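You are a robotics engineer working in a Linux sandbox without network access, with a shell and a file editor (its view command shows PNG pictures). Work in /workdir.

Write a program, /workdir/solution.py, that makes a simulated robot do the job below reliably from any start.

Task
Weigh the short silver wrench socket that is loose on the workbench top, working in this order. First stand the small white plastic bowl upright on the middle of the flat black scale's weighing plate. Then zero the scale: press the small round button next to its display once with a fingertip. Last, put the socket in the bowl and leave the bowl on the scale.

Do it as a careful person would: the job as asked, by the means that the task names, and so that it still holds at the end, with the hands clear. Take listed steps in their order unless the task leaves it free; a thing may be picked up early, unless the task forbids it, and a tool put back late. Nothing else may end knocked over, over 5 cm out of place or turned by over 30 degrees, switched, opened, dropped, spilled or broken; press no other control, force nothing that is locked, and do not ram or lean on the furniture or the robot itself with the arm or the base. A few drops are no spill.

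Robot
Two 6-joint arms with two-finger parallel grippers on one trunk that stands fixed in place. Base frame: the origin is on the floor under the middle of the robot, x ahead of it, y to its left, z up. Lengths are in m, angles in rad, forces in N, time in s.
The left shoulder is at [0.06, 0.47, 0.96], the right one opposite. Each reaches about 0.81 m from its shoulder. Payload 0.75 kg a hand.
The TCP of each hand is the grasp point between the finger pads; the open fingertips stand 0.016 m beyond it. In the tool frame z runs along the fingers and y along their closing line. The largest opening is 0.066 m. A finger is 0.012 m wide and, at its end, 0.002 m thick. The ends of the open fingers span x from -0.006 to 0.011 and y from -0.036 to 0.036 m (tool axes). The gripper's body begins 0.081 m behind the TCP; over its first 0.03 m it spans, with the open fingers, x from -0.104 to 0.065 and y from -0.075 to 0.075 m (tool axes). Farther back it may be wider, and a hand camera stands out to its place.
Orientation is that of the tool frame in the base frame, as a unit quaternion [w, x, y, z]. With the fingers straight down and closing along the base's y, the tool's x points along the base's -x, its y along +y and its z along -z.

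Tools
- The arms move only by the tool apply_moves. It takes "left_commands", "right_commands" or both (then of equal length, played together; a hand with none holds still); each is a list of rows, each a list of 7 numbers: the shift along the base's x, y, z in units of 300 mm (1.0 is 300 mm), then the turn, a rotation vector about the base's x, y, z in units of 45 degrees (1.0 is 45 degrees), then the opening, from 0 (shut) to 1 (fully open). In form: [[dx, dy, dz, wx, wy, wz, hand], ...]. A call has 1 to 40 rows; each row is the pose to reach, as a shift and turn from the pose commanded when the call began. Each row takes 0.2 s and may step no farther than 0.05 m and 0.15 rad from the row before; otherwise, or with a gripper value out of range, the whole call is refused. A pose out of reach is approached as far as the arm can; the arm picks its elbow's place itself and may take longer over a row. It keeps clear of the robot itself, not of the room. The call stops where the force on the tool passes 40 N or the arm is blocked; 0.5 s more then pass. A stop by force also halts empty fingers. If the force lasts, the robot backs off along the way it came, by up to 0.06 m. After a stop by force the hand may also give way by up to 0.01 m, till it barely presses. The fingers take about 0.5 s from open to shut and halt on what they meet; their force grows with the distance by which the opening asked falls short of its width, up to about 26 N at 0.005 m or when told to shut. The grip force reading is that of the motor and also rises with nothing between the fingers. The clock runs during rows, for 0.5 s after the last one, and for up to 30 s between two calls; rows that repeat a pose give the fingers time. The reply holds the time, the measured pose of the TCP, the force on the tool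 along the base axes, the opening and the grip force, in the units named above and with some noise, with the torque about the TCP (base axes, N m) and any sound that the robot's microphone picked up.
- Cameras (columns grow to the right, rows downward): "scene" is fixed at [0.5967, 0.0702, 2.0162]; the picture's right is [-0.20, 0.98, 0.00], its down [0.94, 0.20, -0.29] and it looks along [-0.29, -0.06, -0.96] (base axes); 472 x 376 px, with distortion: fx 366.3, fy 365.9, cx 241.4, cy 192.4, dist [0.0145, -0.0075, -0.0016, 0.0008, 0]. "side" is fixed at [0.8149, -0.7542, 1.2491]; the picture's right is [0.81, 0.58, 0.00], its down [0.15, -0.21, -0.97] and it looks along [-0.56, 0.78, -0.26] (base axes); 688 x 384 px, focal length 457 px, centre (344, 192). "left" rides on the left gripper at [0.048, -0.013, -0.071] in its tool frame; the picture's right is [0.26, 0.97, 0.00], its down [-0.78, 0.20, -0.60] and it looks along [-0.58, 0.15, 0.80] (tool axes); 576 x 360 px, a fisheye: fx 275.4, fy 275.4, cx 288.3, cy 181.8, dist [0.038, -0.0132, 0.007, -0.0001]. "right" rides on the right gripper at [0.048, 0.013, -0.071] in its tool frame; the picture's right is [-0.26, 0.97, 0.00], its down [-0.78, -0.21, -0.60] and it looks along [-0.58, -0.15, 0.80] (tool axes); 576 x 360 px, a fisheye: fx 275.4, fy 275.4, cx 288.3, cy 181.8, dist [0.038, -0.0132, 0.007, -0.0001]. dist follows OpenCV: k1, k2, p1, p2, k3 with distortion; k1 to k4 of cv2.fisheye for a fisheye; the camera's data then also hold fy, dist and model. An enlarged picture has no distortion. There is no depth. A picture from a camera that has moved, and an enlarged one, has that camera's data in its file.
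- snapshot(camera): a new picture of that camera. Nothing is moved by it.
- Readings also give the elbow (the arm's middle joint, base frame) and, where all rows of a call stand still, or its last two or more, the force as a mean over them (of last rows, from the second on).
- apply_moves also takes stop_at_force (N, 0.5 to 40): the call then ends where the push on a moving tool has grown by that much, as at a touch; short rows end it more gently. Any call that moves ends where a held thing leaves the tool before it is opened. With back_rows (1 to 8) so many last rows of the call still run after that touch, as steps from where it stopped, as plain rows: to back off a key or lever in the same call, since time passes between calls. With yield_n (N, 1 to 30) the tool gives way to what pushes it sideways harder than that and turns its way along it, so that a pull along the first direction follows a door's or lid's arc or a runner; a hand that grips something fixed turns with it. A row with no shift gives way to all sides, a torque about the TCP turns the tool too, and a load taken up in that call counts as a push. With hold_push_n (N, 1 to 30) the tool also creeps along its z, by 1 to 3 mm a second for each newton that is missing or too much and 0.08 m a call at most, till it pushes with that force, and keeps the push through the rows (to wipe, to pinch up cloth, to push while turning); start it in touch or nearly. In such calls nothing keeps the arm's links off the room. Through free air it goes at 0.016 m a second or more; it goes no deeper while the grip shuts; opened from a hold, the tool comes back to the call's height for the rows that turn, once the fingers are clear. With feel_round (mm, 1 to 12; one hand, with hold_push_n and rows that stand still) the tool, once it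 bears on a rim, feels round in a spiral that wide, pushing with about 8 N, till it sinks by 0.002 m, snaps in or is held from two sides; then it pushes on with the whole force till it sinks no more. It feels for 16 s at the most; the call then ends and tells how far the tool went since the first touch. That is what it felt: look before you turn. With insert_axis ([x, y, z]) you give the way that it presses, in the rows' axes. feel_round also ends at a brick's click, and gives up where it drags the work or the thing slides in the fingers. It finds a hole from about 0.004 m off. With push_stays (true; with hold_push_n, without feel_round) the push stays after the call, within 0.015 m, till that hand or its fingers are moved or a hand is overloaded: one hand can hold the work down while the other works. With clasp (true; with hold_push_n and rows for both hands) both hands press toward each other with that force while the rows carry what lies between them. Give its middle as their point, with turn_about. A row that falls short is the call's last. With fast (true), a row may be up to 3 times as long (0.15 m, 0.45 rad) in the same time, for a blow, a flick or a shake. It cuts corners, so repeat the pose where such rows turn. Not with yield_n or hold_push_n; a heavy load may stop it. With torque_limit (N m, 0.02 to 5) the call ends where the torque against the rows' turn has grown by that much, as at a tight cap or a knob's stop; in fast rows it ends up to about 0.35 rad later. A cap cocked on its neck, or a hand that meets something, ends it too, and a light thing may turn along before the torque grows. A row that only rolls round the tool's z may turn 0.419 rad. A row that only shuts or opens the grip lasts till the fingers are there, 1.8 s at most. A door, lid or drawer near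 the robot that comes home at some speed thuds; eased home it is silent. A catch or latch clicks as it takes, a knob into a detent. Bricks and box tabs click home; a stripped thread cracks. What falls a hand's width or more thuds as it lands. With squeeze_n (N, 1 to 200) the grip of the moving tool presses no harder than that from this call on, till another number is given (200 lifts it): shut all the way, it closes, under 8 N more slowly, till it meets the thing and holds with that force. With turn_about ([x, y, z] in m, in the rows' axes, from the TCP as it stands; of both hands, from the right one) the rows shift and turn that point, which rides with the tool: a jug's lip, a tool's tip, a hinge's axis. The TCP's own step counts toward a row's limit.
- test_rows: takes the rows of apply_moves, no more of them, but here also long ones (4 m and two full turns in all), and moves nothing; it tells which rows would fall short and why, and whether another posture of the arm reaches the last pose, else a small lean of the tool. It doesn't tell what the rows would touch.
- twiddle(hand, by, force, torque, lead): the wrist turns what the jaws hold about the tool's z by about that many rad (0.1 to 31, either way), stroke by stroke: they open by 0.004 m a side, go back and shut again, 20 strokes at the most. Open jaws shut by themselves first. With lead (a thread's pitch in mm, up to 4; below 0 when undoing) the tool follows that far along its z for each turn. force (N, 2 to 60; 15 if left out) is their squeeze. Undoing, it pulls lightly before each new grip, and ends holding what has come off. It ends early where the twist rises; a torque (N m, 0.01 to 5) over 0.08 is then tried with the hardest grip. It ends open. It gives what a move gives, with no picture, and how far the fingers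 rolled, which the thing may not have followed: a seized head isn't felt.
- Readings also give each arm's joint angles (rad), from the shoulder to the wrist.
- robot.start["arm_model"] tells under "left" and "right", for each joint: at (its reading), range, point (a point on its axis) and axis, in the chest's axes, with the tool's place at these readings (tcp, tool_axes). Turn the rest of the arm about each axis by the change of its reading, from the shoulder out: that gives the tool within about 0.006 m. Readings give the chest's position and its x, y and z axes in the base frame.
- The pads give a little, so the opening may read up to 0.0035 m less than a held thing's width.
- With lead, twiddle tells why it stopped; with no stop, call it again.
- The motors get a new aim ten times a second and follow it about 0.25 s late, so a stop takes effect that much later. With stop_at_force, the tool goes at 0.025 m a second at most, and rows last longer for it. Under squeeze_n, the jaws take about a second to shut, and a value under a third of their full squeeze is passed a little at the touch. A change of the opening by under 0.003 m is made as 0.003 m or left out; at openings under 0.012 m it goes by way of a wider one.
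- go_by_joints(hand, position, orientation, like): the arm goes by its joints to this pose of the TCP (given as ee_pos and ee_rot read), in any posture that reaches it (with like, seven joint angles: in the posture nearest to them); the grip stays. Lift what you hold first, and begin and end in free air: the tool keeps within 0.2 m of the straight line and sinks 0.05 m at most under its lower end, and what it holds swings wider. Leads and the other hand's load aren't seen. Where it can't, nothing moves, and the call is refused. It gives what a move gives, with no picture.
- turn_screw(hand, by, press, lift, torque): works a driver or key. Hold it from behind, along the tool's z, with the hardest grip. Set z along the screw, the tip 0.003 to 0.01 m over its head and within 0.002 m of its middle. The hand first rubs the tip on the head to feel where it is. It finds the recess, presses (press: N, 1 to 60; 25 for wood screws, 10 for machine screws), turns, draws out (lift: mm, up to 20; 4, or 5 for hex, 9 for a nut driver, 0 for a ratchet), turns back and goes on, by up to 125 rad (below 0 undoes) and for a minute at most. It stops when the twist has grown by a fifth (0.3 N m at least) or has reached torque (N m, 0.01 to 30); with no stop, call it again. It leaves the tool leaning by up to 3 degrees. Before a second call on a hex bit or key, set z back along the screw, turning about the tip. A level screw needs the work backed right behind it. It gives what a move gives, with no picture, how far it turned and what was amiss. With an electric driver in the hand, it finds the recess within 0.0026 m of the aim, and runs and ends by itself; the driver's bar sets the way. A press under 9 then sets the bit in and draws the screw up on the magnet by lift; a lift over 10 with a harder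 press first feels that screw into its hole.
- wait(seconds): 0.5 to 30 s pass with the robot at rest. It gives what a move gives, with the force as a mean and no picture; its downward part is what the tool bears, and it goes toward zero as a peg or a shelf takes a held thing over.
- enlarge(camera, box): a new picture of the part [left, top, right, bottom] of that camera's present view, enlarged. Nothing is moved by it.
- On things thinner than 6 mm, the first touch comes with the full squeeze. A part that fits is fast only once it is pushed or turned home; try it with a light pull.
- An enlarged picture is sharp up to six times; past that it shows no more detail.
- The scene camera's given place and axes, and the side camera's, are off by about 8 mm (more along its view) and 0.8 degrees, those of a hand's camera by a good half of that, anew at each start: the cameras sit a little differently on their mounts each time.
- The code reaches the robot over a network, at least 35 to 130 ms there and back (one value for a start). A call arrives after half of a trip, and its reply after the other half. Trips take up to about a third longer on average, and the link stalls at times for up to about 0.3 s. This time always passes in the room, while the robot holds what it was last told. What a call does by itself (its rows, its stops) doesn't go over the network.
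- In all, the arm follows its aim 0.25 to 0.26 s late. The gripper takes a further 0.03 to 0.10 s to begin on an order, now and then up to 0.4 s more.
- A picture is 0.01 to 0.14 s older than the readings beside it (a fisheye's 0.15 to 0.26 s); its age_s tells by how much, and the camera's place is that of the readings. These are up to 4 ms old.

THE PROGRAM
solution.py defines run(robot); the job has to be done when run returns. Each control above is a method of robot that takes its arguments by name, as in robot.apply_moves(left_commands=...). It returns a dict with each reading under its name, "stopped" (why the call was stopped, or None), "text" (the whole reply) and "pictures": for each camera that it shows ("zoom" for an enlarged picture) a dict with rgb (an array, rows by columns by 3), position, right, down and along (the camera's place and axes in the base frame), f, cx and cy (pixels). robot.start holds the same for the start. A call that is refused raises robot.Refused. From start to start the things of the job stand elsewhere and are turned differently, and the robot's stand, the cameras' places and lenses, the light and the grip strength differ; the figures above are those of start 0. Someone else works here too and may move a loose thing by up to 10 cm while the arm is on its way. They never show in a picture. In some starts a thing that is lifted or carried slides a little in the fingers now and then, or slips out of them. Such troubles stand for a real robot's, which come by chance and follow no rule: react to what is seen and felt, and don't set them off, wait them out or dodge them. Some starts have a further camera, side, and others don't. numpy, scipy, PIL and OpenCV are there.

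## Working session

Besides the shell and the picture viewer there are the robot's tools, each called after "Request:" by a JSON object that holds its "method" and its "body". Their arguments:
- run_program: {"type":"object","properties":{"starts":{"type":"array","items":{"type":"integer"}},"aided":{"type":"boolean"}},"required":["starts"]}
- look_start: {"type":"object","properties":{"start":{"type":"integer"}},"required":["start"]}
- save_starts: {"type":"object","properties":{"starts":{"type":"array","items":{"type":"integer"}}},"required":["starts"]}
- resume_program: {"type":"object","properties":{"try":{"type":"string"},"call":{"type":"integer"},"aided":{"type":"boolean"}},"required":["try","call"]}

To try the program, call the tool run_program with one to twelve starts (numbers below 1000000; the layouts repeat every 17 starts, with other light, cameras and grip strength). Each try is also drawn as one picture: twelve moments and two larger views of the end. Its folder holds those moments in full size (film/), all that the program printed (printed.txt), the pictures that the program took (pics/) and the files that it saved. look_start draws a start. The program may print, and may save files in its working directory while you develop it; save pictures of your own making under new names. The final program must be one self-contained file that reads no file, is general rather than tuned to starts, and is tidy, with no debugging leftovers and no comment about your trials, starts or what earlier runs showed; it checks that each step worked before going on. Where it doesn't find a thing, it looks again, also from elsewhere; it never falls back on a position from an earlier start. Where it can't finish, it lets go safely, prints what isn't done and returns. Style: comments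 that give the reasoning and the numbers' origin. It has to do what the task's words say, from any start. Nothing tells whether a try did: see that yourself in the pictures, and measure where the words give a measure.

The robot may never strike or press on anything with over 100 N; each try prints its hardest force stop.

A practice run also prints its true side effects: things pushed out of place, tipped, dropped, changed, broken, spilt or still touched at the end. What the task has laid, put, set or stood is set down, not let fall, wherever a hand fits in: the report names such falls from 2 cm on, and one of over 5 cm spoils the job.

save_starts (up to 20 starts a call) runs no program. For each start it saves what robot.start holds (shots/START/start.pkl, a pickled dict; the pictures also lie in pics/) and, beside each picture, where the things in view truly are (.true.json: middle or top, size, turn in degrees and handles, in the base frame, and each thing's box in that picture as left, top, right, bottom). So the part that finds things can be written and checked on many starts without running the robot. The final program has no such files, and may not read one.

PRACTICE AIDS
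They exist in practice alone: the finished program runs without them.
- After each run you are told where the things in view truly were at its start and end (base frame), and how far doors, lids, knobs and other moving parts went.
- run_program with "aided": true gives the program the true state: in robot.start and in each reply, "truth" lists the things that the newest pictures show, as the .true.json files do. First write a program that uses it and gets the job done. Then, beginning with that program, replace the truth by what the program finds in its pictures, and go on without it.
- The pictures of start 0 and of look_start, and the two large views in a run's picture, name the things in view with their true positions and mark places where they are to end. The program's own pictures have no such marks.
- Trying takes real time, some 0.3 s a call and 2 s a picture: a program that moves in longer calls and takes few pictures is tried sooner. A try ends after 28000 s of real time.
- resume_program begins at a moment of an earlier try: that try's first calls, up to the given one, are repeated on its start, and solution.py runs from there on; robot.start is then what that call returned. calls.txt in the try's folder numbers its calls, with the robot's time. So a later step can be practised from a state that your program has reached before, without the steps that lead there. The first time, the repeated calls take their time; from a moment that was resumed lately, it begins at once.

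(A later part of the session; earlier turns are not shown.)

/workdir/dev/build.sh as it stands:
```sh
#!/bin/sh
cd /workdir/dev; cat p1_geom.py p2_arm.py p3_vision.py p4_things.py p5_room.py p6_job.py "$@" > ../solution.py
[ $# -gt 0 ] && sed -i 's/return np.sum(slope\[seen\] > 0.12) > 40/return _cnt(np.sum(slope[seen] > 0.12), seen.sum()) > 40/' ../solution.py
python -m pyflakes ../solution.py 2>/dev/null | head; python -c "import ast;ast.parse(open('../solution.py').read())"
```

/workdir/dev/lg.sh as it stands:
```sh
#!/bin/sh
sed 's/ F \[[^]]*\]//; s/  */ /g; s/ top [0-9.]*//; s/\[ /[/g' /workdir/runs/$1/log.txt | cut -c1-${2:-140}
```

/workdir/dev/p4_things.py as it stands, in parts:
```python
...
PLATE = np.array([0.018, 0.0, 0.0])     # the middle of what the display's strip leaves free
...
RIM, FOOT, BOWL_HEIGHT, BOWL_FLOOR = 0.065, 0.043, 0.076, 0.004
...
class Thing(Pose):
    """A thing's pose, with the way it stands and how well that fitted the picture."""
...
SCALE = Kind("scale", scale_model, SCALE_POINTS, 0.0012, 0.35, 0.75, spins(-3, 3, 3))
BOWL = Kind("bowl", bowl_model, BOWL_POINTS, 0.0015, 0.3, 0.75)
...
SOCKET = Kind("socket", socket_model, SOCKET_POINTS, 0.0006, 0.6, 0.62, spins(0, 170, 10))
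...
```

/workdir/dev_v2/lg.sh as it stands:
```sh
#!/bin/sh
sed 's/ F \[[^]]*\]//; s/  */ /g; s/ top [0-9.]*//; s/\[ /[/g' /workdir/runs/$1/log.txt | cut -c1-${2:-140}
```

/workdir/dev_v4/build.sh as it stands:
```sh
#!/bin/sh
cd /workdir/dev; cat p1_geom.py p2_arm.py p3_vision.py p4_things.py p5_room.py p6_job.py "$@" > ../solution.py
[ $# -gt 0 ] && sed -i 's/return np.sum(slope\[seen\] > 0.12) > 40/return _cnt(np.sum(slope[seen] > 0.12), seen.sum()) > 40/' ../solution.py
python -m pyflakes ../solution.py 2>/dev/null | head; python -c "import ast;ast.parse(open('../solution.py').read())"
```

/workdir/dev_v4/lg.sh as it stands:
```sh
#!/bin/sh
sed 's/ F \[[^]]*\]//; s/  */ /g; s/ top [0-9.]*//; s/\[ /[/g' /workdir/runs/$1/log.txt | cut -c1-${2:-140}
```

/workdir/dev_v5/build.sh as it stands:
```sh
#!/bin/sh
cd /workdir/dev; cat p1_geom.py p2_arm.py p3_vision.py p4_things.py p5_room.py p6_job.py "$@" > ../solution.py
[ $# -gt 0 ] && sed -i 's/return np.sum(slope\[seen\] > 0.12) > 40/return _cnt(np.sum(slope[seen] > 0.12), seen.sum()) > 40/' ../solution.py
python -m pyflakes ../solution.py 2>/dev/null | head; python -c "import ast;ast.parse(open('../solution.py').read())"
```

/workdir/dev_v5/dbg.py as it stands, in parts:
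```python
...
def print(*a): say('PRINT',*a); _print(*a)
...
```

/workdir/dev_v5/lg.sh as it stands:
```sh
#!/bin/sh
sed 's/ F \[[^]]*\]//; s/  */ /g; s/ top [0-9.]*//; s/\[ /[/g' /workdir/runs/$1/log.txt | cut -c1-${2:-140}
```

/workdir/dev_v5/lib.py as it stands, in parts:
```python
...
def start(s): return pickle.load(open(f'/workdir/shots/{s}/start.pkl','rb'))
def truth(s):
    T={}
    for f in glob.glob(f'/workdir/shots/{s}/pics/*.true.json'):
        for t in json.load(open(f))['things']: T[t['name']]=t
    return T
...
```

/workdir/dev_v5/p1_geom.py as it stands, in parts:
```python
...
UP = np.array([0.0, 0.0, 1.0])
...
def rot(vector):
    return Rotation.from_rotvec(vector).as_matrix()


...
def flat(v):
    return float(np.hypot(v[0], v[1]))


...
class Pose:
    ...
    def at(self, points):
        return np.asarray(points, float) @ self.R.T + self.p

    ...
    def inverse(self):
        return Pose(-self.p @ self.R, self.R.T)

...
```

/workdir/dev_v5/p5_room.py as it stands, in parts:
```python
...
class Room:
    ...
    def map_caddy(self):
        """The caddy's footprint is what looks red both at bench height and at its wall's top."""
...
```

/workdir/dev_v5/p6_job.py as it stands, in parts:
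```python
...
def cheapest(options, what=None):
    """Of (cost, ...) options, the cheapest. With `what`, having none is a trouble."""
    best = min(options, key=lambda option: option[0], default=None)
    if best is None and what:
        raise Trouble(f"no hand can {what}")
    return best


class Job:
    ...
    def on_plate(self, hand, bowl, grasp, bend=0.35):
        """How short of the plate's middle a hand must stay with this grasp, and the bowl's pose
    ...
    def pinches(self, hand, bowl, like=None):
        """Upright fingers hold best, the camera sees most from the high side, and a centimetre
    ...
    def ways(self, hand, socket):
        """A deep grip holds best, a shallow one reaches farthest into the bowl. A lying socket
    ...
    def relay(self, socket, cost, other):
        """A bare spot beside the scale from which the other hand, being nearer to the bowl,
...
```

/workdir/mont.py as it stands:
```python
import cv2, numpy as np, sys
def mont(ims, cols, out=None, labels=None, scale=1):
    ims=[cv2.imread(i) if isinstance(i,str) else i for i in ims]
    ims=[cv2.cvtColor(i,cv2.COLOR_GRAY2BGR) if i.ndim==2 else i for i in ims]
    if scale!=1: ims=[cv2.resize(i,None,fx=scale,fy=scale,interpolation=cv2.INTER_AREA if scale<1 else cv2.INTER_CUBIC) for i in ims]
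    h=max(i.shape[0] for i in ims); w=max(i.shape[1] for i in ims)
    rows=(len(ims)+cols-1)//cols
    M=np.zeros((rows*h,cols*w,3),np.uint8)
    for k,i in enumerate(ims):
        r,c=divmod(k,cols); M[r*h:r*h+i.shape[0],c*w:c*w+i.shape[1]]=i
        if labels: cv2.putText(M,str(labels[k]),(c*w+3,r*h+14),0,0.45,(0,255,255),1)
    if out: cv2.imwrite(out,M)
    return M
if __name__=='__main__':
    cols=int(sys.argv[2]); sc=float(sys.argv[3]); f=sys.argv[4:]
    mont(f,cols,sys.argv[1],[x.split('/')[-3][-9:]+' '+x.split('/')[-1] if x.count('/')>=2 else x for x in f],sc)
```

Request:
{"method": "run_program", "body": {"starts": [55,66,67,68,69,70,71,72,73,74], "aided": true}}

```text
start 55: the program ran to its end; ended at 262 s after 195 calls; force stops 0; side effects: none; picture: runs/026_start55/film.png
truly, at the start (base frame, m): plastic bowl middle [0.461, 0.274, 0.938], turned -172.0 degrees; parts scale pan top [0.488, 0.09, 0.918], turned -90.0 degrees; parts scale tare button middle [0.384, 0.035, 0.919], slid to -0.0 (shut 0.0, open 0.002); socket middle [0.568, -0.161, 0.92], turned 19.0 degrees; combination pliers middle [0.475, -0.443, 0.908], turned -8.0 degrees; pliers jaw middle [0.473, -0.423, 0.908], turned to 0.0 degrees (shut 0.0, open 28.0); parts scale middle [0.47, 0.09, 0.909], turned -90.0 degrees; green mat middle [0.515, -0.21, 0.904], turned -90.0 degrees; sandpaper sheet middle [0.612, -0.627, 0.903], its own corners [[0.482, -0.541, 0.903], [0.622, -0.783, 0.903], [0.743, -0.713, 0.903], [0.603, -0.471, 0.903]], 100% lying open; wooden lath middle [0.63, -0.61, 0.913], turned -78.0 degrees; woodworking vise jaw middle [0.275, -0.17, 0.835], slid to 0.0 (shut -0.12, open 0.044)
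truly, at the end (base frame, m): plastic bowl middle [0.488, 0.088, 0.956], turned 176.0 degrees; parts scale pan top [0.488, 0.09, 0.918], turned -90.0 degrees; parts scale tare button middle [0.384, 0.035, 0.919], slid to -0.0 (shut 0.0, open 0.002); socket middle [0.497, 0.079, 0.936], turned 13.0 degrees; pliers jaw middle [0.473, -0.423, 0.908], turned to 0.0 degrees (shut 0.0, open 28.0); combination pliers middle [0.475, -0.443, 0.908], turned -8.0 degrees; woodworking vise jaw middle [0.275, -0.17, 0.835], slid to 0.0 (shut -0.12, open 0.044); green mat middle [0.515, -0.21, 0.904], turned -90.0 degrees
truly, parts that move: parts scale tare button slides from 0 (shut) to 2 (open) mm: -0 at the start, -0 to 2 on the way, -0 at the end; pliers jaw turns from 0 (shut) to 28 (open) degrees: 0 at the start, 0 to 0 on the way, 0 at the end; woodworking vise jaw slides from -120 (shut) to 44 (open) mm: 0 at the start, 0 to 0 on the way, 0 at the end; right top bench drawer slides from 0 (shut) to 451 (open) mm: 0 at the start, 0 to 0 on the way, 0 at the end; woodworking vise handle turns from 0 (shut) to 360 (open) degrees: 0 at the start, 0 to 0 on the way, 0 at the end
Trouble: the socket is not where it was.
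Trouble: dev drop.
Trouble: the right arm was stopped in row 7 (right hand): the held thing left the tool.
Trouble: the left arm was stopped in row 8 (left hand): the held thing left the tool.
Done: the socket is in the bowl, on the scale that was zeroed with that bowl.

start 66: the program ran to its end; ended at 206 s after 151 calls; force stops 0; side effects: none; picture: runs/026_start66/film.png
truly, at the start (base frame, m): plastic bowl middle [0.396, 0.276, 0.938], turned -20.0 degrees; parts scale pan top [0.488, 0.09, 0.918], turned -90.0 degrees; parts scale tare button middle [0.384, 0.035, 0.919], slid to -0.0 (shut 0.0, open 0.002); socket middle [0.507, -0.205, 0.92], turned -168.0 degrees; combination pliers middle [0.475, -0.443, 0.908], turned -8.0 degrees; pliers jaw middle [0.473, -0.423, 0.908], turned to 0.0 degrees (shut 0.0, open 28.0); parts scale middle [0.47, 0.09, 0.909], turned -90.0 degrees; green mat middle [0.515, -0.21, 0.904], turned -90.0 degrees; sandpaper sheet middle [0.612, -0.627, 0.903], its own corners [[0.482, -0.541, 0.903], [0.622, -0.783, 0.903], [0.743, -0.713, 0.903], [0.603, -0.471, 0.903]], 100% lying open; wooden lath middle [0.63, -0.61, 0.913], turned -78.0 degrees; woodworking vise jaw middle [0.275, -0.17, 0.835], slid to 0.0 (shut -0.12, open 0.044)
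truly, at the end (base frame, m): plastic bowl middle [0.487, 0.09, 0.956], turned -35.0 degrees; parts scale pan top [0.488, 0.09, 0.918], turned -90.0 degrees; parts scale tare button middle [0.384, 0.035, 0.919], slid to -0.0 (shut 0.0, open 0.002); socket middle [0.482, 0.092, 0.935], turned -139.0 degrees; combination pliers middle [0.475, -0.443, 0.908], turned -8.0 degrees; pliers jaw middle [0.473, -0.423, 0.908], turned to 0.0 degrees (shut 0.0, open 28.0); woodworking vise jaw middle [0.275, -0.17, 0.835], slid to 0.0 (shut -0.12, open 0.044)
truly, parts that move: parts scale tare button slides from 0 (shut) to 2 (open) mm: -0 at the start, -0 to 2 on the way, -0 at the end; pliers jaw turns from 0 (shut) to 28 (open) degrees: 0 at the start, 0 to 0 on the way, 0 at the end; woodworking vise jaw slides from -120 (shut) to 44 (open) mm: 0 at the start, 0 to 0 on the way, 0 at the end; woodworking vise handle turns from 0 (shut) to 360 (open) degrees: 0 at the start, 0 to 0 on the way, 0 at the end
Trouble: dev drop.
Trouble: no hand can reach the socket.
Done: the socket is in the bowl, on the scale that was zeroed with that bowl.

start 67: the program ran to its end; ended at 131 s after 127 calls; force stops 0; side effects: bench socket was dropped, not set down; socket was let fall 9 cm into its place; picture: runs/026_start67/film.png
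truly, at the start (base frame, m): plastic bowl middle [0.54, 0.166, 0.938], turned -84.0 degrees; parts scale pan top [0.588, -0.01, 0.918], turned -90.0 degrees; parts scale tare button middle [0.484, -0.065, 0.919], slid to -0.0 (shut 0.0, open 0.002); socket middle [0.576, -0.328, 0.92], turned -111.0 degrees; woodworking vise jaw middle [0.375, -0.27, 0.835], slid to 0.0 (shut -0.12, open 0.044); parts scale middle [0.57, -0.01, 0.909], turned -90.0 degrees
truly, at the end (base frame, m): plastic bowl middle [0.587, -0.01, 0.956], turned -93.0 degrees; parts scale pan top [0.588, -0.01, 0.918], turned -90.0 degrees; parts scale tare button middle [0.484, -0.065, 0.919], slid to -0.0 (shut 0.0, open 0.002); socket middle [0.716, -0.125, 0.913], turned -173.0 degrees; woodworking vise jaw middle [0.375, -0.27, 0.835], slid to 0.0 (shut -0.12, open 0.044); pliers jaw middle [0.573, -0.523, 0.908], turned to 0.0 degrees (shut 0.0, open 28.0); combination pliers middle [0.575, -0.543, 0.908], turned -8.0 degrees
truly, parts that move: parts scale tare button slides from 0 (shut) to 2 (open) mm: -0 at the start, -0 to 2 on the way, -0 at the end; woodworking vise jaw slides from -120 (shut) to 44 (open) mm: 0 at the start, 0 to 0 on the way, 0 at the end; pliers jaw turns from 0 (shut) to 28 (open) degrees: 0 at the start, 0 to 0 on the way, 0 at the end; right top bench drawer slides from 0 (shut) to 451 (open) mm: 0 at the start, 0 to 0 on the way, 0 at the end; woodworking vise handle turns from 0 (shut) to 360 (open) degrees: 0 at the start, 0 to 0 on the way, 0 at the end
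Trouble: the bowl has been moved.
Trouble: dev drop.
Trouble: no hand can reach the socket.
Trouble: no hand can reach the socket.
Trouble: no hand can reach the socket.
Trouble: no hand can reach the socket.
Trouble: no hand can reach the socket.
Trouble: no hand can reach the socket.
Not done: putting the socket in the bowl.

start 68: the program ran to its end; ended at 183 s after 131 calls; force stops 0; side effects: none; picture: runs/026_start68/film.png
truly, at the start (base frame, m): plastic bowl middle [0.417, 0.069, 0.938], turned -72.0 degrees; parts scale pan top [0.488, -0.11, 0.918], turned -90.0 degrees; parts scale tare button middle [0.384, -0.165, 0.919], slid to -0.0 (shut 0.0, open 0.002); socket middle [0.533, -0.36, 0.92], turned 90.0 degrees; parts scale middle [0.47, -0.11, 0.909], turned -90.0 degrees; woodworking vise jaw middle [0.275, -0.37, 0.835], slid to 0.0 (shut -0.12, open 0.044); green mat middle [0.515, -0.41, 0.904], turned -90.0 degrees
truly, at the end (base frame, m): plastic bowl middle [0.49, -0.109, 0.956], turned -95.0 degrees; parts scale pan top [0.488, -0.11, 0.918], turned -90.0 degrees; parts scale tare button middle [0.384, -0.165, 0.919], slid to -0.0 (shut 0.0, open 0.002); socket middle [0.503, -0.1, 0.936], turned 130.0 degrees; woodworking vise jaw middle [0.275, -0.37, 0.835], slid to 0.0 (shut -0.12, open 0.044); pliers jaw middle [0.473, -0.623, 0.908], turned to 0.0 degrees (shut 0.0, open 28.0); green mat middle [0.515, -0.41, 0.904], turned -90.0 degrees; combination pliers middle [0.475, -0.643, 0.908], turned -8.0 degrees; woodworking vise handle middle [0.222, -0.374, 0.741], turned to 0.0 degrees (shut 0.0, open 360.0)
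truly, parts that move: parts scale tare button slides from 0 (shut) to 2 (open) mm: -0 at the start, -0 to 2 on the way, -0 at the end; woodworking vise jaw slides from -120 (shut) to 44 (open) mm: 0 at the start, 0 to 0 on the way, 0 at the end; pliers jaw turns from 0 (shut) to 28 (open) degrees: 0 at the start, 0 to 0 on the way, 0 at the end; woodworking vise handle turns from 0 (shut) to 360 (open) degrees: 0 at the start, 0 to 0 on the way, 0 at the end
Trouble: the right arm was stopped in row 2 (right hand): the held thing left the tool.
Trouble: the right arm was stopped in row 7 (right hand): the held thing left the tool.
Trouble: the socket has been moved.
Done: the socket is in the bowl, on the scale that was zeroed with that bowl.

start 69: the program ran to its end; ended at 143 s after 108 calls; force stops 0; side effects: none; picture: runs/026_start69/film.png
truly, at the start (base frame, m): plastic bowl middle [0.431, 0.132, 0.938], turned 100.0 degrees; parts scale pan top [0.488, -0.06, 0.918], turned -90.0 degrees; parts scale tare button middle [0.384, -0.115, 0.919], slid to -0.0 (shut 0.0, open 0.002); socket middle [0.532, -0.309, 0.92], turned 131.0 degrees; parts scale middle [0.47, -0.06, 0.909], turned -90.0 degrees; woodworking vise jaw middle [0.275, -0.32, 0.835], slid to 0.0 (shut -0.12, open 0.044); green mat middle [0.515, -0.36, 0.904], turned -90.0 degrees
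truly, at the end (base frame, m): plastic bowl middle [0.491, -0.059, 0.956], turned 93.0 degrees; parts scale pan top [0.488, -0.06, 0.918], turned -90.0 degrees; parts scale tare button middle [0.384, -0.115, 0.919], slid to -0.0 (shut 0.0, open 0.002); socket middle [0.504, -0.041, 0.936], turned 155.0 degrees; pliers jaw middle [0.473, -0.573, 0.908], turned to 0.0 degrees (shut 0.0, open 28.0); combination pliers middle [0.475, -0.593, 0.908], turned -8.0 degrees; woodworking vise jaw middle [0.275, -0.32, 0.835], slid to 0.0 (shut -0.12, open 0.044); green mat middle [0.515, -0.36, 0.904], turned -90.0 degrees; woodworking vise handle middle [0.222, -0.324, 0.741], turned to 0.0 degrees (shut 0.0, open 360.0)
truly, parts that move: parts scale tare button slides from 0 (shut) to 2 (open) mm: -0 at the start, -0 to 2 on the way, -0 at the end; woodworking vise jaw slides from -120 (shut) to 44 (open) mm: 0 at the start, 0 to 0 on the way, 0 at the end; pliers jaw turns from 0 (shut) to 28 (open) degrees: 0 at the start, 0 to 0 on the way, 0 at the end; woodworking vise handle turns from 0 (shut) to 360 (open) degrees: 0 at the start, 0 to 0 on the way, 0 at the end; right top bench drawer slides from 0 (shut) to 451 (open) mm: 0 at the start, 0 to 0 on the way, 0 at the end
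Trouble: dev drop.
Done: the socket is in the bowl, on the scale that was zeroed with that bowl.

start 70: the program ran to its end; ended at 160 s after 122 calls; force stops 0; side effects: none; picture: runs/026_start70/film.png
truly, at the start (base frame, m): plastic bowl middle [0.464, 0.12, 0.938], turned -99.0 degrees; parts scale pan top [0.488, -0.06, 0.918], turned -90.0 degrees; parts scale tare button middle [0.384, -0.115, 0.919], slid to -0.0 (shut 0.0, open 0.002); socket middle [0.551, -0.286, 0.92], turned 62.0 degrees; parts scale middle [0.47, -0.06, 0.909], turned -90.0 degrees; woodworking vise jaw middle [0.275, -0.32, 0.835], slid to 0.0 (shut -0.12, open 0.044); green mat middle [0.515, -0.36, 0.904], turned -90.0 degrees; ball-peen hammer middle [0.568, 0.475, 0.913], turned -6.0 degrees
truly, at the end (base frame, m): plastic bowl middle [0.488, -0.062, 0.956], turned -110.0 degrees; parts scale pan top [0.488, -0.06, 0.918], turned -90.0 degrees; parts scale tare button middle [0.384, -0.115, 0.919], slid to -0.0 (shut 0.0, open 0.002); socket middle [0.502, -0.05, 0.936], turned 86.0 degrees; pliers jaw middle [0.473, -0.573, 0.908], turned to 0.0 degrees (shut 0.0, open 28.0); combination pliers middle [0.475, -0.593, 0.908], turned -8.0 degrees; woodworking vise jaw middle [0.275, -0.32, 0.835], slid to 0.0 (shut -0.12, open 0.044); green mat middle [0.515, -0.36, 0.904], turned -90.0 degrees; woodworking vise handle middle [0.222, -0.324, 0.741], turned to 0.0 degrees (shut 0.0, open 360.0)
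truly, parts that move: parts scale tare button slides from 0 (shut) to 2 (open) mm: -0 at the start, -0 to 2 on the way, -0 at the end; woodworking vise jaw slides from -120 (shut) to 44 (open) mm: 0 at the start, 0 to 0 on the way, 0 at the end; pliers jaw turns from 0 (shut) to 28 (open) degrees: 0 at the start, 0 to 0 on the way, 0 at the end; woodworking vise handle turns from 0 (shut) to 360 (open) degrees: 0 at the start, 0 to 0 on the way, 0 at the end; right top bench drawer slides from 0 (shut) to 451 (open) mm: 0 at the start, 0 to 0 on the way, 0 at the end
Trouble: the bowl is not where it was.
Trouble: dev drop.
Done: the socket is in the bowl, on the scale that was zeroed with that bowl.

start 71: the program ran to its end; ended at 155 s after 113 calls; force stops 0; side effects: none; picture: runs/026_start71/film.png
truly, at the start (base frame, m): plastic bowl middle [0.512, 0.129, 0.938], turned -105.0 degrees; parts scale pan top [0.588, -0.06, 0.918], turned -90.0 degrees; parts scale tare button middle [0.484, -0.115, 0.919], slid to -0.0 (shut 0.0, open 0.002); socket middle [0.661, -0.343, 0.92], turned -164.0 degrees; woodworking vise jaw middle [0.375, -0.32, 0.835], slid to 0.0 (shut -0.12, open 0.044); parts scale middle [0.57, -0.06, 0.909], turned -90.0 degrees; woodworking vise handle middle [0.322, -0.324, 0.741], turned to 0.0 degrees (shut 0.0, open 360.0); green mat middle [0.615, -0.36, 0.904], turned -90.0 degrees
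truly, at the end (base frame, m): plastic bowl middle [0.581, -0.057, 0.956], turned -116.0 degrees; parts scale pan top [0.588, -0.06, 0.918], turned -90.0 degrees; parts scale tare button middle [0.484, -0.115, 0.919], slid to -0.0 (shut 0.0, open 0.002); socket middle [0.591, -0.053, 0.936], turned -142.0 degrees; woodworking vise jaw middle [0.375, -0.32, 0.835], slid to 0.0 (shut -0.12, open 0.044); pliers jaw middle [0.573, -0.573, 0.908], turned to 0.0 degrees (shut 0.0, open 28.0); combination pliers middle [0.575, -0.593, 0.908], turned -8.0 degrees; woodworking vise handle middle [0.322, -0.324, 0.741], turned to 0.0 degrees (shut 0.0, open 360.0); green mat middle [0.615, -0.36, 0.904], turned -90.0 degrees
truly, parts that move: parts scale tare button slides from 0 (shut) to 2 (open) mm: -0 at the start, -0 to 2 on the way, -0 at the end; woodworking vise jaw slides from -120 (shut) to 44 (open) mm: 0 at the start, 0 to 0 on the way, 0 at the end; woodworking vise handle turns from 0 (shut) to 360 (open) degrees: 0 at the start, 0 to 0 on the way, 0 at the end; pliers jaw turns from 0 (shut) to 28 (open) degrees: 0 at the start, 0 to 0 on the way, 0 at the end; right top bench drawer slides from 0 (shut) to 451 (open) mm: 0 at the start, 0 to 0 on the way, 0 at the end
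Trouble: dev drop.
Done: the socket is in the bowl, on the scale that was zeroed with that bowl.

start 72: the program ran to its end; ended at 245 s after 175 calls; force stops 0; side effects: none; picture: runs/026_start72/film.png
truly, at the start (base frame, m): plastic bowl middle [0.461, 0.274, 0.938], turned -172.0 degrees; parts scale pan top [0.488, 0.09, 0.918], turned -90.0 degrees; parts scale tare button middle [0.384, 0.035, 0.919], slid to -0.0 (shut 0.0, open 0.002); socket middle [0.568, -0.161, 0.92], turned 19.0 degrees; combination pliers middle [0.475, -0.443, 0.908], turned -8.0 degrees; pliers jaw middle [0.473, -0.423, 0.908], turned to 0.0 degrees (shut 0.0, open 28.0); parts scale middle [0.47, 0.09, 0.909], turned -90.0 degrees; green mat middle [0.515, -0.21, 0.904], turned -90.0 degrees; sandpaper sheet middle [0.612, -0.627, 0.903], its own corners [[0.482, -0.541, 0.903], [0.622, -0.783, 0.903], [0.743, -0.713, 0.903], [0.603, -0.471, 0.903]], 100% lying open; wooden lath middle [0.63, -0.61, 0.913], turned -78.0 degrees; woodworking vise jaw middle [0.275, -0.17, 0.835], slid to 0.0 (shut -0.12, open 0.044)
truly, at the end (base frame, m): plastic bowl middle [0.487, 0.088, 0.956], turned -179.0 degrees; parts scale pan top [0.488, 0.09, 0.918], turned -90.0 degrees; parts scale tare button middle [0.384, 0.035, 0.919], slid to -0.0 (shut 0.0, open 0.002); socket middle [0.497, 0.08, 0.936], turned 45.0 degrees; pliers jaw middle [0.473, -0.423, 0.908], turned to 0.0 degrees (shut 0.0, open 28.0); combination pliers middle [0.475, -0.443, 0.908], turned -8.0 degrees; woodworking vise jaw middle [0.275, -0.17, 0.835], slid to 0.0 (shut -0.12, open 0.044); green mat middle [0.515, -0.21, 0.904], turned -90.0 degrees
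truly, parts that move: parts scale tare button slides from 0 (shut) to 2 (open) mm: -0 at the start, -0 to 2 on the way, -0 at the end; pliers jaw turns from 0 (shut) to 28 (open) degrees: 0 at the start, 0 to 0 on the way, 0 at the end; woodworking vise jaw slides from -120 (shut) to 44 (open) mm: 0 at the start, 0 to 0 on the way, 0 at the end; right top bench drawer slides from 0 (shut) to 451 (open) mm: 0 at the start, 0 to 0 on the way, 0 at the end; woodworking vise handle turns from 0 (shut) to 360 (open) degrees: 0 at the start, 0 to 0 on the way, 0 at the end
Trouble: the bowl has been moved.
Trouble: dev drop.
Done: the socket is in the bowl, on the scale that was zeroed with that bowl.

start 73: the program ran to its end; ended at 216 s after 160 calls; force stops 0; side effects: none; picture: runs/026_start73/film.png
truly, at the start (base frame, m): plastic bowl middle [0.477, 0.134, 0.938], turned 83.0 degrees; parts scale pan top [0.538, -0.06, 0.918], turned -90.0 degrees; parts scale tare button middle [0.434, -0.115, 0.919], slid to -0.0 (shut 0.0, open 0.002); socket middle [0.613, -0.349, 0.92], turned -170.0 degrees; woodworking vise jaw middle [0.325, -0.32, 0.835], slid to 0.0 (shut -0.12, open 0.044); parts scale middle [0.52, -0.06, 0.909], turned -90.0 degrees; green mat middle [0.565, -0.36, 0.904], turned -90.0 degrees; woodworking vise handle middle [0.272, -0.324, 0.741], turned to 0.0 degrees (shut 0.0, open 360.0)
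truly, at the end (base frame, m): plastic bowl middle [0.536, -0.061, 0.956], turned 70.0 degrees; parts scale pan top [0.538, -0.06, 0.918], turned -90.0 degrees; parts scale tare button middle [0.434, -0.115, 0.919], slid to -0.0 (shut 0.0, open 0.002); socket middle [0.527, -0.068, 0.935], turned 36.0 degrees; woodworking vise jaw middle [0.325, -0.32, 0.835], slid to 0.0 (shut -0.12, open 0.044); pliers jaw middle [0.523, -0.573, 0.908], turned to 0.0 degrees (shut 0.0, open 28.0); combination pliers middle [0.525, -0.593, 0.908], turned -8.0 degrees; green mat middle [0.565, -0.36, 0.904], turned -90.0 degrees; woodworking vise handle middle [0.272, -0.324, 0.741], turned to 0.0 degrees (shut 0.0, open 360.0)
truly, parts that move: parts scale tare button slides from 0 (shut) to 2 (open) mm: -0 at the start, -0 to 2 on the way, -0 at the end; woodworking vise jaw slides from -120 (shut) to 44 (open) mm: 0 at the start, 0 to 0 on the way, 0 at the end; woodworking vise handle turns from 0 (shut) to 360 (open) degrees: 0 at the start, 0 to 0 on the way, 0 at the end; pliers jaw turns from 0 (shut) to 28 (open) degrees: 0 at the start, 0 to 0 on the way, 0 at the end; right top bench drawer slides from 0 (shut) to 451 (open) mm: 0 at the start, 0 to 0 on the way, 0 at the end
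Trouble: the socket is not where it was.
Trouble: dev drop.
Trouble: the socket has been moved.
Trouble: the right arm was stopped in row 6 (right hand): the held thing left the tool.
Done: the socket is in the bowl, on the scale that was zeroed with that bowl.

start 74: the program ran to its end; ended at 129 s after 101 calls; force stops 0; side effects: bench socket was dropped, not set down; socket was let fall 11 cm into its place; picture: runs/026_start74/film.png
truly, at the start (base frame, m): plastic bowl middle [0.434, 0.258, 0.938], turned 94.0 degrees; parts scale pan top [0.488, 0.09, 0.918], turned -90.0 degrees; parts scale tare button middle [0.384, 0.035, 0.919], slid to -0.0 (shut 0.0, open 0.002); socket middle [0.474, -0.132, 0.92], turned 71.0 degrees; combination pliers middle [0.475, -0.443, 0.908], turned -8.0 degrees; pliers jaw middle [0.473, -0.423, 0.908], turned to 0.0 degrees (shut 0.0, open 28.0); parts scale middle [0.47, 0.09, 0.909], turned -90.0 degrees; green mat middle [0.515, -0.21, 0.904], turned -90.0 degrees; sandpaper sheet middle [0.612, -0.627, 0.903], its own corners [[0.482, -0.541, 0.903], [0.622, -0.783, 0.903], [0.743, -0.713, 0.903], [0.603, -0.471, 0.903]], 100% lying open; wooden lath middle [0.63, -0.61, 0.913], turned -78.0 degrees; woodworking vise jaw middle [0.275, -0.17, 0.835], slid to 0.0 (shut -0.12, open 0.044)
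truly, at the end (base frame, m): plastic bowl middle [0.488, 0.089, 0.956], turned 75.0 degrees; parts scale pan top [0.488, 0.09, 0.918], turned -90.0 degrees; parts scale tare button middle [0.384, 0.035, 0.919], slid to -0.0 (shut 0.0, open 0.002); socket middle [0.517, 0.098, 0.935], turned -164.0 degrees; pliers jaw middle [0.473, -0.423, 0.908], turned to 0.0 degrees (shut 0.0, open 28.0); combination pliers middle [0.475, -0.443, 0.908], turned -8.0 degrees; woodworking vise jaw middle [0.275, -0.17, 0.835], slid to 0.0 (shut -0.12, open 0.044); green mat middle [0.515, -0.21, 0.904], turned -90.0 degrees
truly, parts that move: parts scale tare button slides from 0 (shut) to 2 (open) mm: -0 at the start, -0 to 2 on the way, -0 at the end; pliers jaw turns from 0 (shut) to 28 (open) degrees: 0 at the start, 0 to 0 on the way, 0 at the end; woodworking vise jaw slides from -120 (shut) to 44 (open) mm: 0 at the start, 0 to 0 on the way, 0 at the end; right top bench drawer slides from 0 (shut) to 451 (open) mm: 0 at the start, 0 to 0 on the way, 0 at the end; woodworking vise handle turns from 0 (shut) to 360 (open) degrees: 0 at the start, 0 to 0 on the way, 0 at the end
Trouble: dev drop.
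Done: the socket is in the bowl, on the scale that was zeroed with that bowl.
```

```bash
cd /workdir/dev; ./lg.sh 026_start66 150 | awk '/FAULT/{f=1} f' | grep -vE "move#|calib" | head -70; echo; ./lg.sh 026_start67 150 | awk '/FAULT/{f=1} f' | grep -vE "move#|calib" | head -24
```

```text
 93.8 FAULT at share 0.77 [463.4 -106.7 967.7]
 93.8 PRINT Trouble: dev drop.
 95.1 grip 0.012 0.012
103.4 locate#76 bowl scene OK seen 1.00 match 1.00 -guess [2.2 -2.3 13.1] tilt 0.1 -true [-1.9 -3. 8.4] 0
103.4 find bowl [482.9 89.3 989.3]
103.4 locate#77 scale scene OK seen 0.96 match 0.96 -guess [-0.2 0.2 -0.9] tilt 1.4 -true [-5.5 0.1 -5.6] 0
103.4 find scale [464.6 89.9 913.3]
103.4 off centre True [0.2 -0.8]
103.4 count 0 4049
103.4 filled False
103.4 locate#79 socket scene NONE seen 1.00 match 0.32 -guess [-19.2 23.3 -4.2] tilt 0.2 -true [-54.6 69.2 -13.9] 90
103.4 locate#81 socket scene NONE seen 1.00 match 0.31 -guess [1.6 4.4 7.2] tilt 0.2 -true [-0.4 2.4 -2.5] 90
103.4 locate#81 socket-in scene NONE seen 1.00 match 0.47 -guess [5.8 -4.5 0.9] tilt 0.0 -true [3.8 -6.5 -8.8] 90
103.4 locate#81 socket-ly scene OK seen 1.00 match 0.80 -guess [0. 2. -0.] tilt 0.0 -true [-2. 0. -8.5] 90
103.4 locate#82 socket scene NONE seen 1.00 match 0.05 -guess [19.7 -17.7 0.1] tilt 0.0 -true [45.7 -95.7 -9.6] 90
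103.4 locate#82 socket-in scene NONE seen 1.00 match 0.07 -guess [12.5 -15.4 0. ] tilt 0.0 -true [38.5 -93.4 -9.7] 90
103.4 locate#82 socket-ly scene NONE seen 1.00 match 0.13 -guess [16. -9. -0.] tilt 0.0 -true [42. -87. -8.5] 90
103.4 find socket [477.6 -126.1 920.9]
103.4 plan reach the socket [-0.0034, 'left', 0.019] 0.4s
103.4 relay -0.0034 None
103.4 plan reach the socket [2.0657] 0.0s
113.2 locate#85 socket hand NONE seen 1.00 match 0.46 -guess [15.9 -18. -10.5] tilt 1.6 -true [13.5 -18.2 -22.6] 90
113.2 locate#85 socket-in hand NONE seen 1.00 match 0.53 -guess [18.5 -22. -6.9] tilt 2.0 -true [16.1 -22.1 -19.1] 90
113.2 locate#85 socket-ly hand OK seen 1.00 match 0.64 -guess [8. -13. 0.] tilt 0.0 -true [5.6 -13.1 -10.9] 90
113.2 locate#86 socket-ly scene OK seen 1.00 match 0.79 -guess [0. 0. 0.] tilt 0.0 -true [-2.4 -0.1 -10.9] 90
113.2 moved? socket False
113.2 adjust l [-9.4 15.6 -6.3] [1.7 1.3 -0.6]
113.2 PRINT Trouble: no hand can reach the socket.
122.7 locate#89 bowl scene OK seen 1.00 match 1.00 -guess [2.2 -2.3 13.1] tilt 0.1 -true [-1.9 -3. 8.4] 0
122.7 find bowl [482.9 89.3 989.3]
122.7 locate#90 scale scene OK seen 0.96 match 0.96 -guess [-0.2 0.2 -0.9] tilt 1.4 -true [-5.5 0.1 -5.6] 0
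122.7 find scale [464.6 89.9 913.3]
122.7 off centre True [0.3 -0.8]
122.7 count 0 4049
122.7 filled False
122.7 locate#92 socket scene NONE seen 1.00 match 0.31 -guess [1.1 2.3 4.3] tilt 0.2 -true [-1.3 2.2 -7.8] 90
122.7 locate#94 socket scene NONE seen 1.00 match 0.31 -guess [1. 2.1 -9.9] tilt 0.0 -true [-1. 0.1 -19.6] 90
122.7 locate#94 socket-in scene NONE seen 1.00 match 0.53 -guess [5.6 -4.5 -0. ] tilt 0.0 -true [3.6 -6.5 -9.7] 90
122.7 locate#94 socket-ly scene OK seen 1.00 match 0.80 -guess [0. 2. -0.] tilt 0.0 -true [-2. 0. -8.5] 90
122.7 locate#95 socket scene NONE seen 1.00 match 0.05 -guess [19.8 -17.8 0. ] tilt 0.0 -true [45.8 -95.8 -9.7] 90
122.7 locate#95 socket-in scene NONE seen 1.00 match 0.07 -guess [11.6 -14.8 0.4] tilt 0.0 -true [37.6 -92.8 -9.3] 90
122.7 locate#95 socket-ly scene NONE seen 1.00 match 0.13 -guess [16. -9. -0.] tilt 0.0 -true [42. -87. -8.5] 90
122.7 find socket [477.6 -126.1 920.9]
122.7 plan reach the socket [0.0408, 'right', 0.019] 0.1s
122.7 relay 0.0408 [444.6 -80.1 920.9]
122.7 plan reach the socket [0.0939] 0.0s
131.0 locate#99 socket hand NONE seen 1.00 match 0.37 -guess [-12.6 -6.4 17.8] tilt 0.6 -true [-15. -6.5 5.6] 90
131.0 locate#99 socket-in hand NONE seen 1.00 match 0.53 -guess [-6.6 6.7 -1.9] tilt 0.6 -true [-9. 6.6 -14.1] 90
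131.0 locate#99 socket-ly hand OK seen 1.00 match 0.82 -guess [1. 2. 0.] tilt 0.0 -true [-1.4 1.9 -10.9] 90
131.0 locate#100 socket-ly scene NONE seen 0.03 match 0.20 -guess [13. -6. 0.] tilt 0.0 -true [10.6 -6.1 -10.9] 90
131.0 moved? socket None
131.0 adjust r [1. -2.3 -13. ] [0. 0. 0.]
131.0 plan reach the socket [0.3069] 0.0s
135.1 locate#103 socket-ly hand OK seen 1.00 match 0.80 -guess [2. -3. 0.] tilt 0.0 -true [-0.4 -3.1 -10.9] 90
135.1 adjust r [-1. 0.7 -13. ] [0. 0. 0.]
138.1 settle [-0.1 -0.4 0.8]
139.9 grip 0.0 0.0267
141.9 TRUE socket [481. -127. 951.] by [1. -1. 31.] tilt 87 yaw -150.0
143.0 locate#108 socket-ly hand OK seen 0.50 match 0.74 -guess [2. -1. 0.] tilt 0.1 -true [-0.8 -1.2 -11.8] 87
145.2 TRUE socket [443. -80. 947.] by [-38. 47. -5.] tilt 87 yaw -144.0
146.4 locate#111 socket-ly hand OK seen 0.55 match 0.66 -guess [-3. -3. 0.] tilt 0.4 -true [-3.1 -4.4 -11. ] 87
148.2 TRUE socket [445. -76. 931.] by [2. 3. -15.] tilt 87 yaw -144.0
150.2 TRUE socket [446. -75. 920.] by [1. 1. -11.] tilt 87 yaw -144.0
151.5 grip 0.0417 0.0414
159.9 locate#117 bowl scene OK seen 1.00 match 1.00 -guess [2.2 -2.3 13.1] tilt 0.1 -true [-1.9 -3. 8.4] 0
159.9 find bowl [482.9 89.3 989.3]
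159.9 locate#118 scale scene OK seen 0.96 match 0.96 -guess [-0.1 0.1 -0.8] tilt 1.4 -true [-5.5 0.1 -5.5] 0
159.9 find scale [464.6 89.9 913.3]
159.9 off centre True [0.2 -0.8]
159.9 count 0 4049

112.3 FAULT at share 0.61 [594.6 -163.5 1028.8]
112.3 PRINT Trouble: dev drop.
113.5 grip 0.012 0.0122
121.7 locate#86 bowl scene OK seen 1.00 match 1.00 -guess [1. 1.1 13. ] tilt 0.1 -true [2.5 -10.8 12.2] 0
121.7 find bowl [588.4 -21.9 993.3]
121.7 locate#87 scale scene OK seen 1.00 match 0.90 -guess [-0.1 0.1 1.8] tilt 0.8 -true [0.8 -12.1 1.1] 0
121.7 find scale [570.7 -22.2 917.3]
121.7 off centre True [-0.2 0.2]
121.7 count 0 4049
121.7 filled False
121.7 locate#89 socket scene NONE seen 1.00 match 0.15 -guess [-20.5 -2.9 -4.5] tilt 0.1 -true [-157.5 -221.8 -4.2] 90
121.7 locate#91 socket scene NONE seen 1.00 match 0.34 -guess [13. 11. -9.] tilt 0.3 -true [7. -0. -8.7] 90
121.7 locate#91 socket-in scene NONE seen 1.00 match 0.45 -guess [9.5 -6.3 7.1] tilt 0.0 -true [3.5 -17.3 7.4] 90
121.7 locate#91 socket-ly scene OK seen 1.00 match 0.80 -guess [13. 1. 0.] tilt 0.0 -true [7. -10. 1.5] 90
121.7 locate#92 socket scene NONE seen 1.00 match 0.19 -guess [-19.3 -17.2 -0.3] tilt 0.1 -true [-157.3 -236.2 -0.1] 90
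121.7 locate#92 socket-in scene NONE seen 1.00 match 0.25 -guess [13.9 9.1 -3.1] tilt 0.1 -true [-124.1 -209.9 -2.9] 90
121.7 locate#92 socket-ly scene NONE seen 1.00 match 0.12 -guess [-19. -20. 0.] tilt 0.0 -true [-157. -239. 1.5] 90
121.7 find socket [723.1 -135.4 924.8]
121.7 PRINT Trouble: no hand can reach the socket.
121.7 locate#93 bowl scene OK seen 1.00 match 1.00 -guess [1. 1.1 13. ] tilt 0.1 -true [2.5 -10.8 12.2] 0
121.7 find bowl [588.4 -21.9 993.3]
121.7 locate#94 scale scene OK seen 1.00 match 0.86 -guess [0.8 0.4 4.7] tilt 0.4 -true [1.5 -11.9 3.9] 0
121.7 find scale [571. -22.2 917.3]
121.7 off centre True [-0.6 0.2]
```

```bash
cd /workdir/dev; cat t_reach.py; ./build.sh; time python t_reach.py 2>&1 | tail -40
```

```text
exec(open('/workdir/dev/lib.py').read())
class Rb: pass
rng=np.random.default_rng(int(sys.argv[1]) if len(sys.argv)>1 else 0)
for s in (0,1,3,4,5,7,11,12,13,16):
    rb=Rb(); rb.start=start(s); T=truth(s); job=Job(rb); room=job.room
    sc=np.array(T['parts scale']['centre']); b0=np.array(T['plastic bowl']['centre']); s0=np.array(T['socket']['centre'])
    room.bench=0.9; room.view=lambda *a: room.whole; room.scale=Thing([sc[0],sc[1],0.918],np.eye(3),SCALE); room.map_caddy()
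    bad=[];bads=[];n=0
    while n<25:
        a=rng.uniform(0,6.28); p=b0+rng.uniform(0.05,0.1)*rot_z(a)[:,0]; p[2]=0.976
        room.bowl=None
        if room.gap(Pose(p).at(circle(FOOT+0.005,-0.07,24)[0])).min()<0.004 or room.gap(Pose(p).at(circle(RIM,0,24)[0])).min()<0.005 or p[0]<sc[0]-0.09: continue
        n+=1
        for h in job.hands:
            # true hand error only: the scene camera's error does not change what is reachable
            h.shift=rng.normal(0,0.006,3)-[0,0,0.006]; h.skew=rot(rng.normal(0,0.035,3)+np.radians([0,-1.5,0]))
        room.bowl=Thing(p,np.eye(3),BOWL)
        if not any(True for h in job.hands for w in job.pinches(h,room.bowl)): bad.append((p[:2]*1e3).round().astype(int).tolist())
    room.bowl=Thing(room.scale.at(PLATE)+BOWL_HEIGHT*UP,np.eye(3),BOWL); n=0; C=[]
    while n<8:
        a=rng.uniform(0,6.28); p=s0+rng.uniform(0.05,0.1)*rot_z(a)[:,0]; p[2]=0.93
        if room.gap(Pose(p).at(circle(0.03,-0.015,24)[0])).min()<0.01: continue
        n+=1
        for h in job.hands: h.shift=rng.normal(0,0.006,3)-[0,0,0.006]; h.skew=rot(rng.normal(0,0.035,3)+np.radians([0,-1.5,0]))
        w=cheapest(w for h in job.hands for w in job.ways(h,Thing(p,np.eye(3),SOCKET)))
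        C.append(round(w[0]*1e3) if w else (p[:2]*1e3).round().tolist())
    print(s,sc[:2]*1e3,b0[:2]*1e3,'bowl bad',bad,'socket',C,flush=True)
0 [ 470. -110.] [417.  69.] bowl bad [] socket [-5, -5, -5, -5, -5, -5, -5, -5]
1 [470. -60.] [431. 132.] bowl bad [] socket [-3, -4, -2, -4, -4, -3, -3, -5]
3 [570. -60.] [512. 129.] bowl bad [] socket [23, 16, 20, 23, 16, 25, 17, 19]
4 [470.  90.] [461. 274.] bowl bad [] socket [33, 32, 33, 32, 32, 32, 33, 30]
5 [520. -60.] [477. 134.] bowl bad [] socket [-1, 4, 1, 13, 13, 13, 3, 6]
7 [ 520. -110.] [540.  66.] bowl bad [] socket [-1, -3, -3, -1, 1, -3, -4, -3]
11 [520. -60.] [558. 128.] bowl bad [] socket [2, 1, 1, 3, -1, 5, 5, 4]
12 [ 520. -110.] [565.  82.] bowl bad [] socket [-3, -1, -4, -2, -2, -1, -3, -4]
13 [520. -10.] [546. 167.] bowl bad [] socket [19, 23, 24, 23, 17, 26, 13, 28]
16 [570. -10.] [540. 166.] bowl bad [] socket [31, 28, 32, 24, 30, 32, 32, 31]
real	1m6.938s
user	1m5.932s
sys	0m0.198s
```

```bash
cd /workdir/dev; cat > t_stand.py <<'E'
exec(open('/workdir/dev/lib.py').read())
class Rb: pass
rng=np.random.default_rng(0)
rb=Rb(); rb.start=start(5); T=truth(5); job=Job(rb); room=job.room
sc0=np.array(T['parts scale']['centre'])
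room.bench=0.9; room.view=lambda *a: room.whole; room.scale=Thing([sc0[0],sc0[1],0.918],np.eye(3),SCALE); room.map_caddy(); cad0=room.caddy.copy()
class V:
    def plane(s,*a): return np.full((5,5,3),50.),np.ones((5,5),bool),None
room.view=lambda *a: V()
for x in (.42,.47,.52,.57,.62):
  for y in (-.16,-.11,-.06,-.01,.04,.09,.14):
    d=np.array([x,y])-sc0[:2]; room.caddy=cad0.copy(); room.caddy[:,2]-=cad0[:,:2]@d
    room.scale=Thing([x,y,0.918],np.eye(3),SCALE); out=[]
    for h in job.hands: h.shift=np.array([0,0,-0.006]); h.skew=rot(np.radians([0,-1.5,0]))
    for dx in (-0.07,0.04):
        room.bowl=Thing([x+dx,y+0.18,0.976],np.eye(3),BOWL)
        w=cheapest(w for h in job.hands for w in job.pinches(h,room.bowl))
        out.append(w and (w[1].side[0],round(job.on_plate(w[1],room.bowl,room.bowl.inverse()@w[2])[0]*1e3)))
    room.bowl=Thing(room.scale.at(PLATE)+BOWL_HEIGHT*UP,np.eye(3),BOWL)
    w=cheapest(itertools.chain(*map(job.presses,job.hands))); out.append(w and w[1].side[0])
    for dx,dy in ((-0.03,-0.2),(0.11,-0.3)):
        s=Thing([x+dx,y+dy,0.934],np.eye(3),SOCKET)
        w=cheapest(w for h in job.hands for w in job.ways(h,s))
        if w:
            o=next(h for h in job.hands if h is not w[1]); r=job.relay(s,w[0],o)
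            out.append((w[1].side[0],round(w[0]*1e3),r and round(cheapest(job.ways(o,r))[0]*1e3)))
        else: out.append(None)
    print(x,y,out,flush=True)
E
time python t_stand.py
```

```text
0.42 -0.16 [('r', 0), ('r', 0), 'r', ('r', -5, None), ('r', -5, None)]
0.42 -0.11 [('r', 0), ('r', 0), 'r', ('r', -5, None), ('r', -5, None)]
0.42 -0.06 [('r', 0), ('l', 0), 'r', ('r', -5, None), ('r', -5, None)]
0.42 -0.01 [('l', 0), ('l', 0), 'r', ('r', -3, None), ('r', -3, None)]
0.42 0.04 [('l', 0), ('l', 0), 'r', ('l', -3, None), ('r', 4, None)]
0.42 0.09 [('l', 0), ('l', 0), 'l', ('l', -4, None), ('r', 24, -5)]
0.42 0.14 [('l', 0), ('l', 0), 'l', ('l', -5, None), ('r', 34, -5)]
0.47 -0.16 [('r', 0), ('r', 0), 'r', ('r', -5, None), ('r', -5, None)]
0.47 -0.11 [('r', 0), ('r', 0), 'r', ('r', -5, None), ('r', -5, None)]
0.47 -0.06 [('r', 0), ('l', 0), 'r', ('r', -3, None), ('r', -3, None)]
0.47 -0.01 [('l', 0), ('l', 0), 'r', ('r', 2, None), ('r', 2, None)]
0.47 0.04 [('l', 0), ('l', 0), 'r', ('r', 19, -1), ('r', 19, -1)]
0.47 0.09 [('l', 0), ('l', 0), 'l', ('l', -4, None), ('r', 32, -4)]
0.47 0.14 [('l', 0), ('l', 0), 'l', ('l', -4, None), ('r', 94, -5)]
0.52 -0.16 [('r', 0), ('r', 0), 'r', ('r', -5, None), ('r', -5, None)]
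0.52 -0.11 [('r', 0), ('r', 0), 'r', ('r', -3, None), ('r', -3, None)]
0.52 -0.06 [('r', 0), ('l', 0), 'r', ('r', 2, None), ('r', 2, None)]
0.52 -0.01 [('l', 0), ('l', 0), 'r', ('r', 19, None), ('r', 19, None)]
0.52 0.04 [('l', 0), ('l', 0), 'r', ('r', 30, None), ('r', 31, None)]
0.52 0.09 [('l', 0), ('l', 0), 'l', ('l', 0, None), ('r', 94, 0)]
0.52 0.14 [('l', 0), ('l', 0), 'l', ('l', -3, None), ('r', 94, -4)]
0.57 -0.16 [('r', 0), ('r', 0), 'r', ('r', -1, None), ('r', -1, None)]
0.57 -0.11 [('r', 0), None, 'r', ('r', 5, None), ('r', 9, None)]
0.57 -0.06 [('r', 0), ('l', 10), 'r', ('r', 23, None), ('r', 23, None)]
0.57 -0.01 [('l', 0), ('l', 0), 'r', ('r', 31, None), ('r', 32, None)]
0.57 0.04 [('l', 0), ('l', 0), 'r', ('r', 94, None), ('r', 94, None)]
0.57 0.09 [('l', 0), ('l', 0), 'l', ('r', 94, 10), ('r', 94, 10)]
0.57 0.14 [('l', 0), ('l', 0), 'l', ('l', 2, None), ('r', 95, 2)]
0.62 -0.16 [('r', 0), None, 'r', ('r', 16, None), ('r', 16, None)]
0.62 -0.11 [('r', 0), None, 'r', ('r', 26, None), ('r', 29, None)]
0.62 -0.06 [None, None, 'r', ('r', 32, None), ('r', 36, None)]
0.62 -0.01 [('l', 15), ('l', 15), 'r', ('r', 94, None), ('r', 94, None)]
0.62 0.04 [('l', 0), ('l', 0), 'r', ('r', 94, None), ('r', 95, None)]
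0.62 0.09 [('l', 0), ('l', 0), 'l', ('r', 94, None), ('r', 95, None)]
0.62 0.14 [('l', 0), ('l', 0), 'l', ('r', 94, 22), None]
real	1m22.164s
user	1m21.467s
sys	0m0.118s
```

```bash
cd /workdir/dev; cat > t_stand2.py <<'E'
exec(open('/workdir/dev/t_stand.py').read().split('for x in')[0])
for x,y in ((.57,.04),(.52,.04),(.57,-.01),(.52,-.01)):
    d=np.array([x,y])-sc0[:2]; room.caddy=cad0.copy(); room.caddy[:,2]-=cad0[:,:2]@d
    room.scale=Thing([x,y,0.918],np.eye(3),SCALE); out=[]
    for h in job.hands: h.shift=np.array([0,0,-0.006]); h.skew=rot(np.radians([0,-1.5,0]))
    room.bowl=Thing(room.scale.at(PLATE)+BOWL_HEIGHT*UP,np.eye(3),BOWL)
    print(x,y)
    for dx in (-0.10,-0.08,-0.05):
        row=[]
        for dy in (-0.13,-0.15,-0.17):
            s=Thing([x+dx,y+dy,0.928],np.eye(3),SOCKET); w=cheapest(job.ways(job.hands[0],s))
            row.append((round(flat(s.p-job.hands[0].shoulder),3),w and round(w[0]*1e3)))
        print(' ',dx,row)
E
time python t_stand2.py
```

```text
0.57 0.04
  -0.1 [(0.694, 28), (0.71, 27), (0.726, 28)]
  -0.08 [(0.706, 27), (0.722, 28), (0.738, None)]
  -0.05 [(0.724, None), (0.74, None), (0.756, None)]
0.52 0.04
  -0.1 [(0.666, 9), (0.682, 8), (0.699, 8)]
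  -0.08 [(0.677, 9), (0.693, 8), (0.71, 8)]
  -0.05 [(0.694, 9), (0.71, 9), (0.726, 9)]
0.57 -0.01
  -0.1 [(0.735, None), (0.751, None), (0.768, None)]
  -0.08 [(0.746, None), (0.763, None), (0.779, None)]
  -0.05 [(0.764, None), (0.78, None), (0.796, None)]
0.52 -0.01
  -0.1 [(0.708, 26), (0.725, 27), (0.743, None)]
  -0.08 [(0.718, 26), (0.736, None), (0.753, None)]
  -0.05 [(0.735, None), (0.751, None), (0.768, None)]
real	0m9.830s
user	0m9.945s
sys	0m0.056s
```

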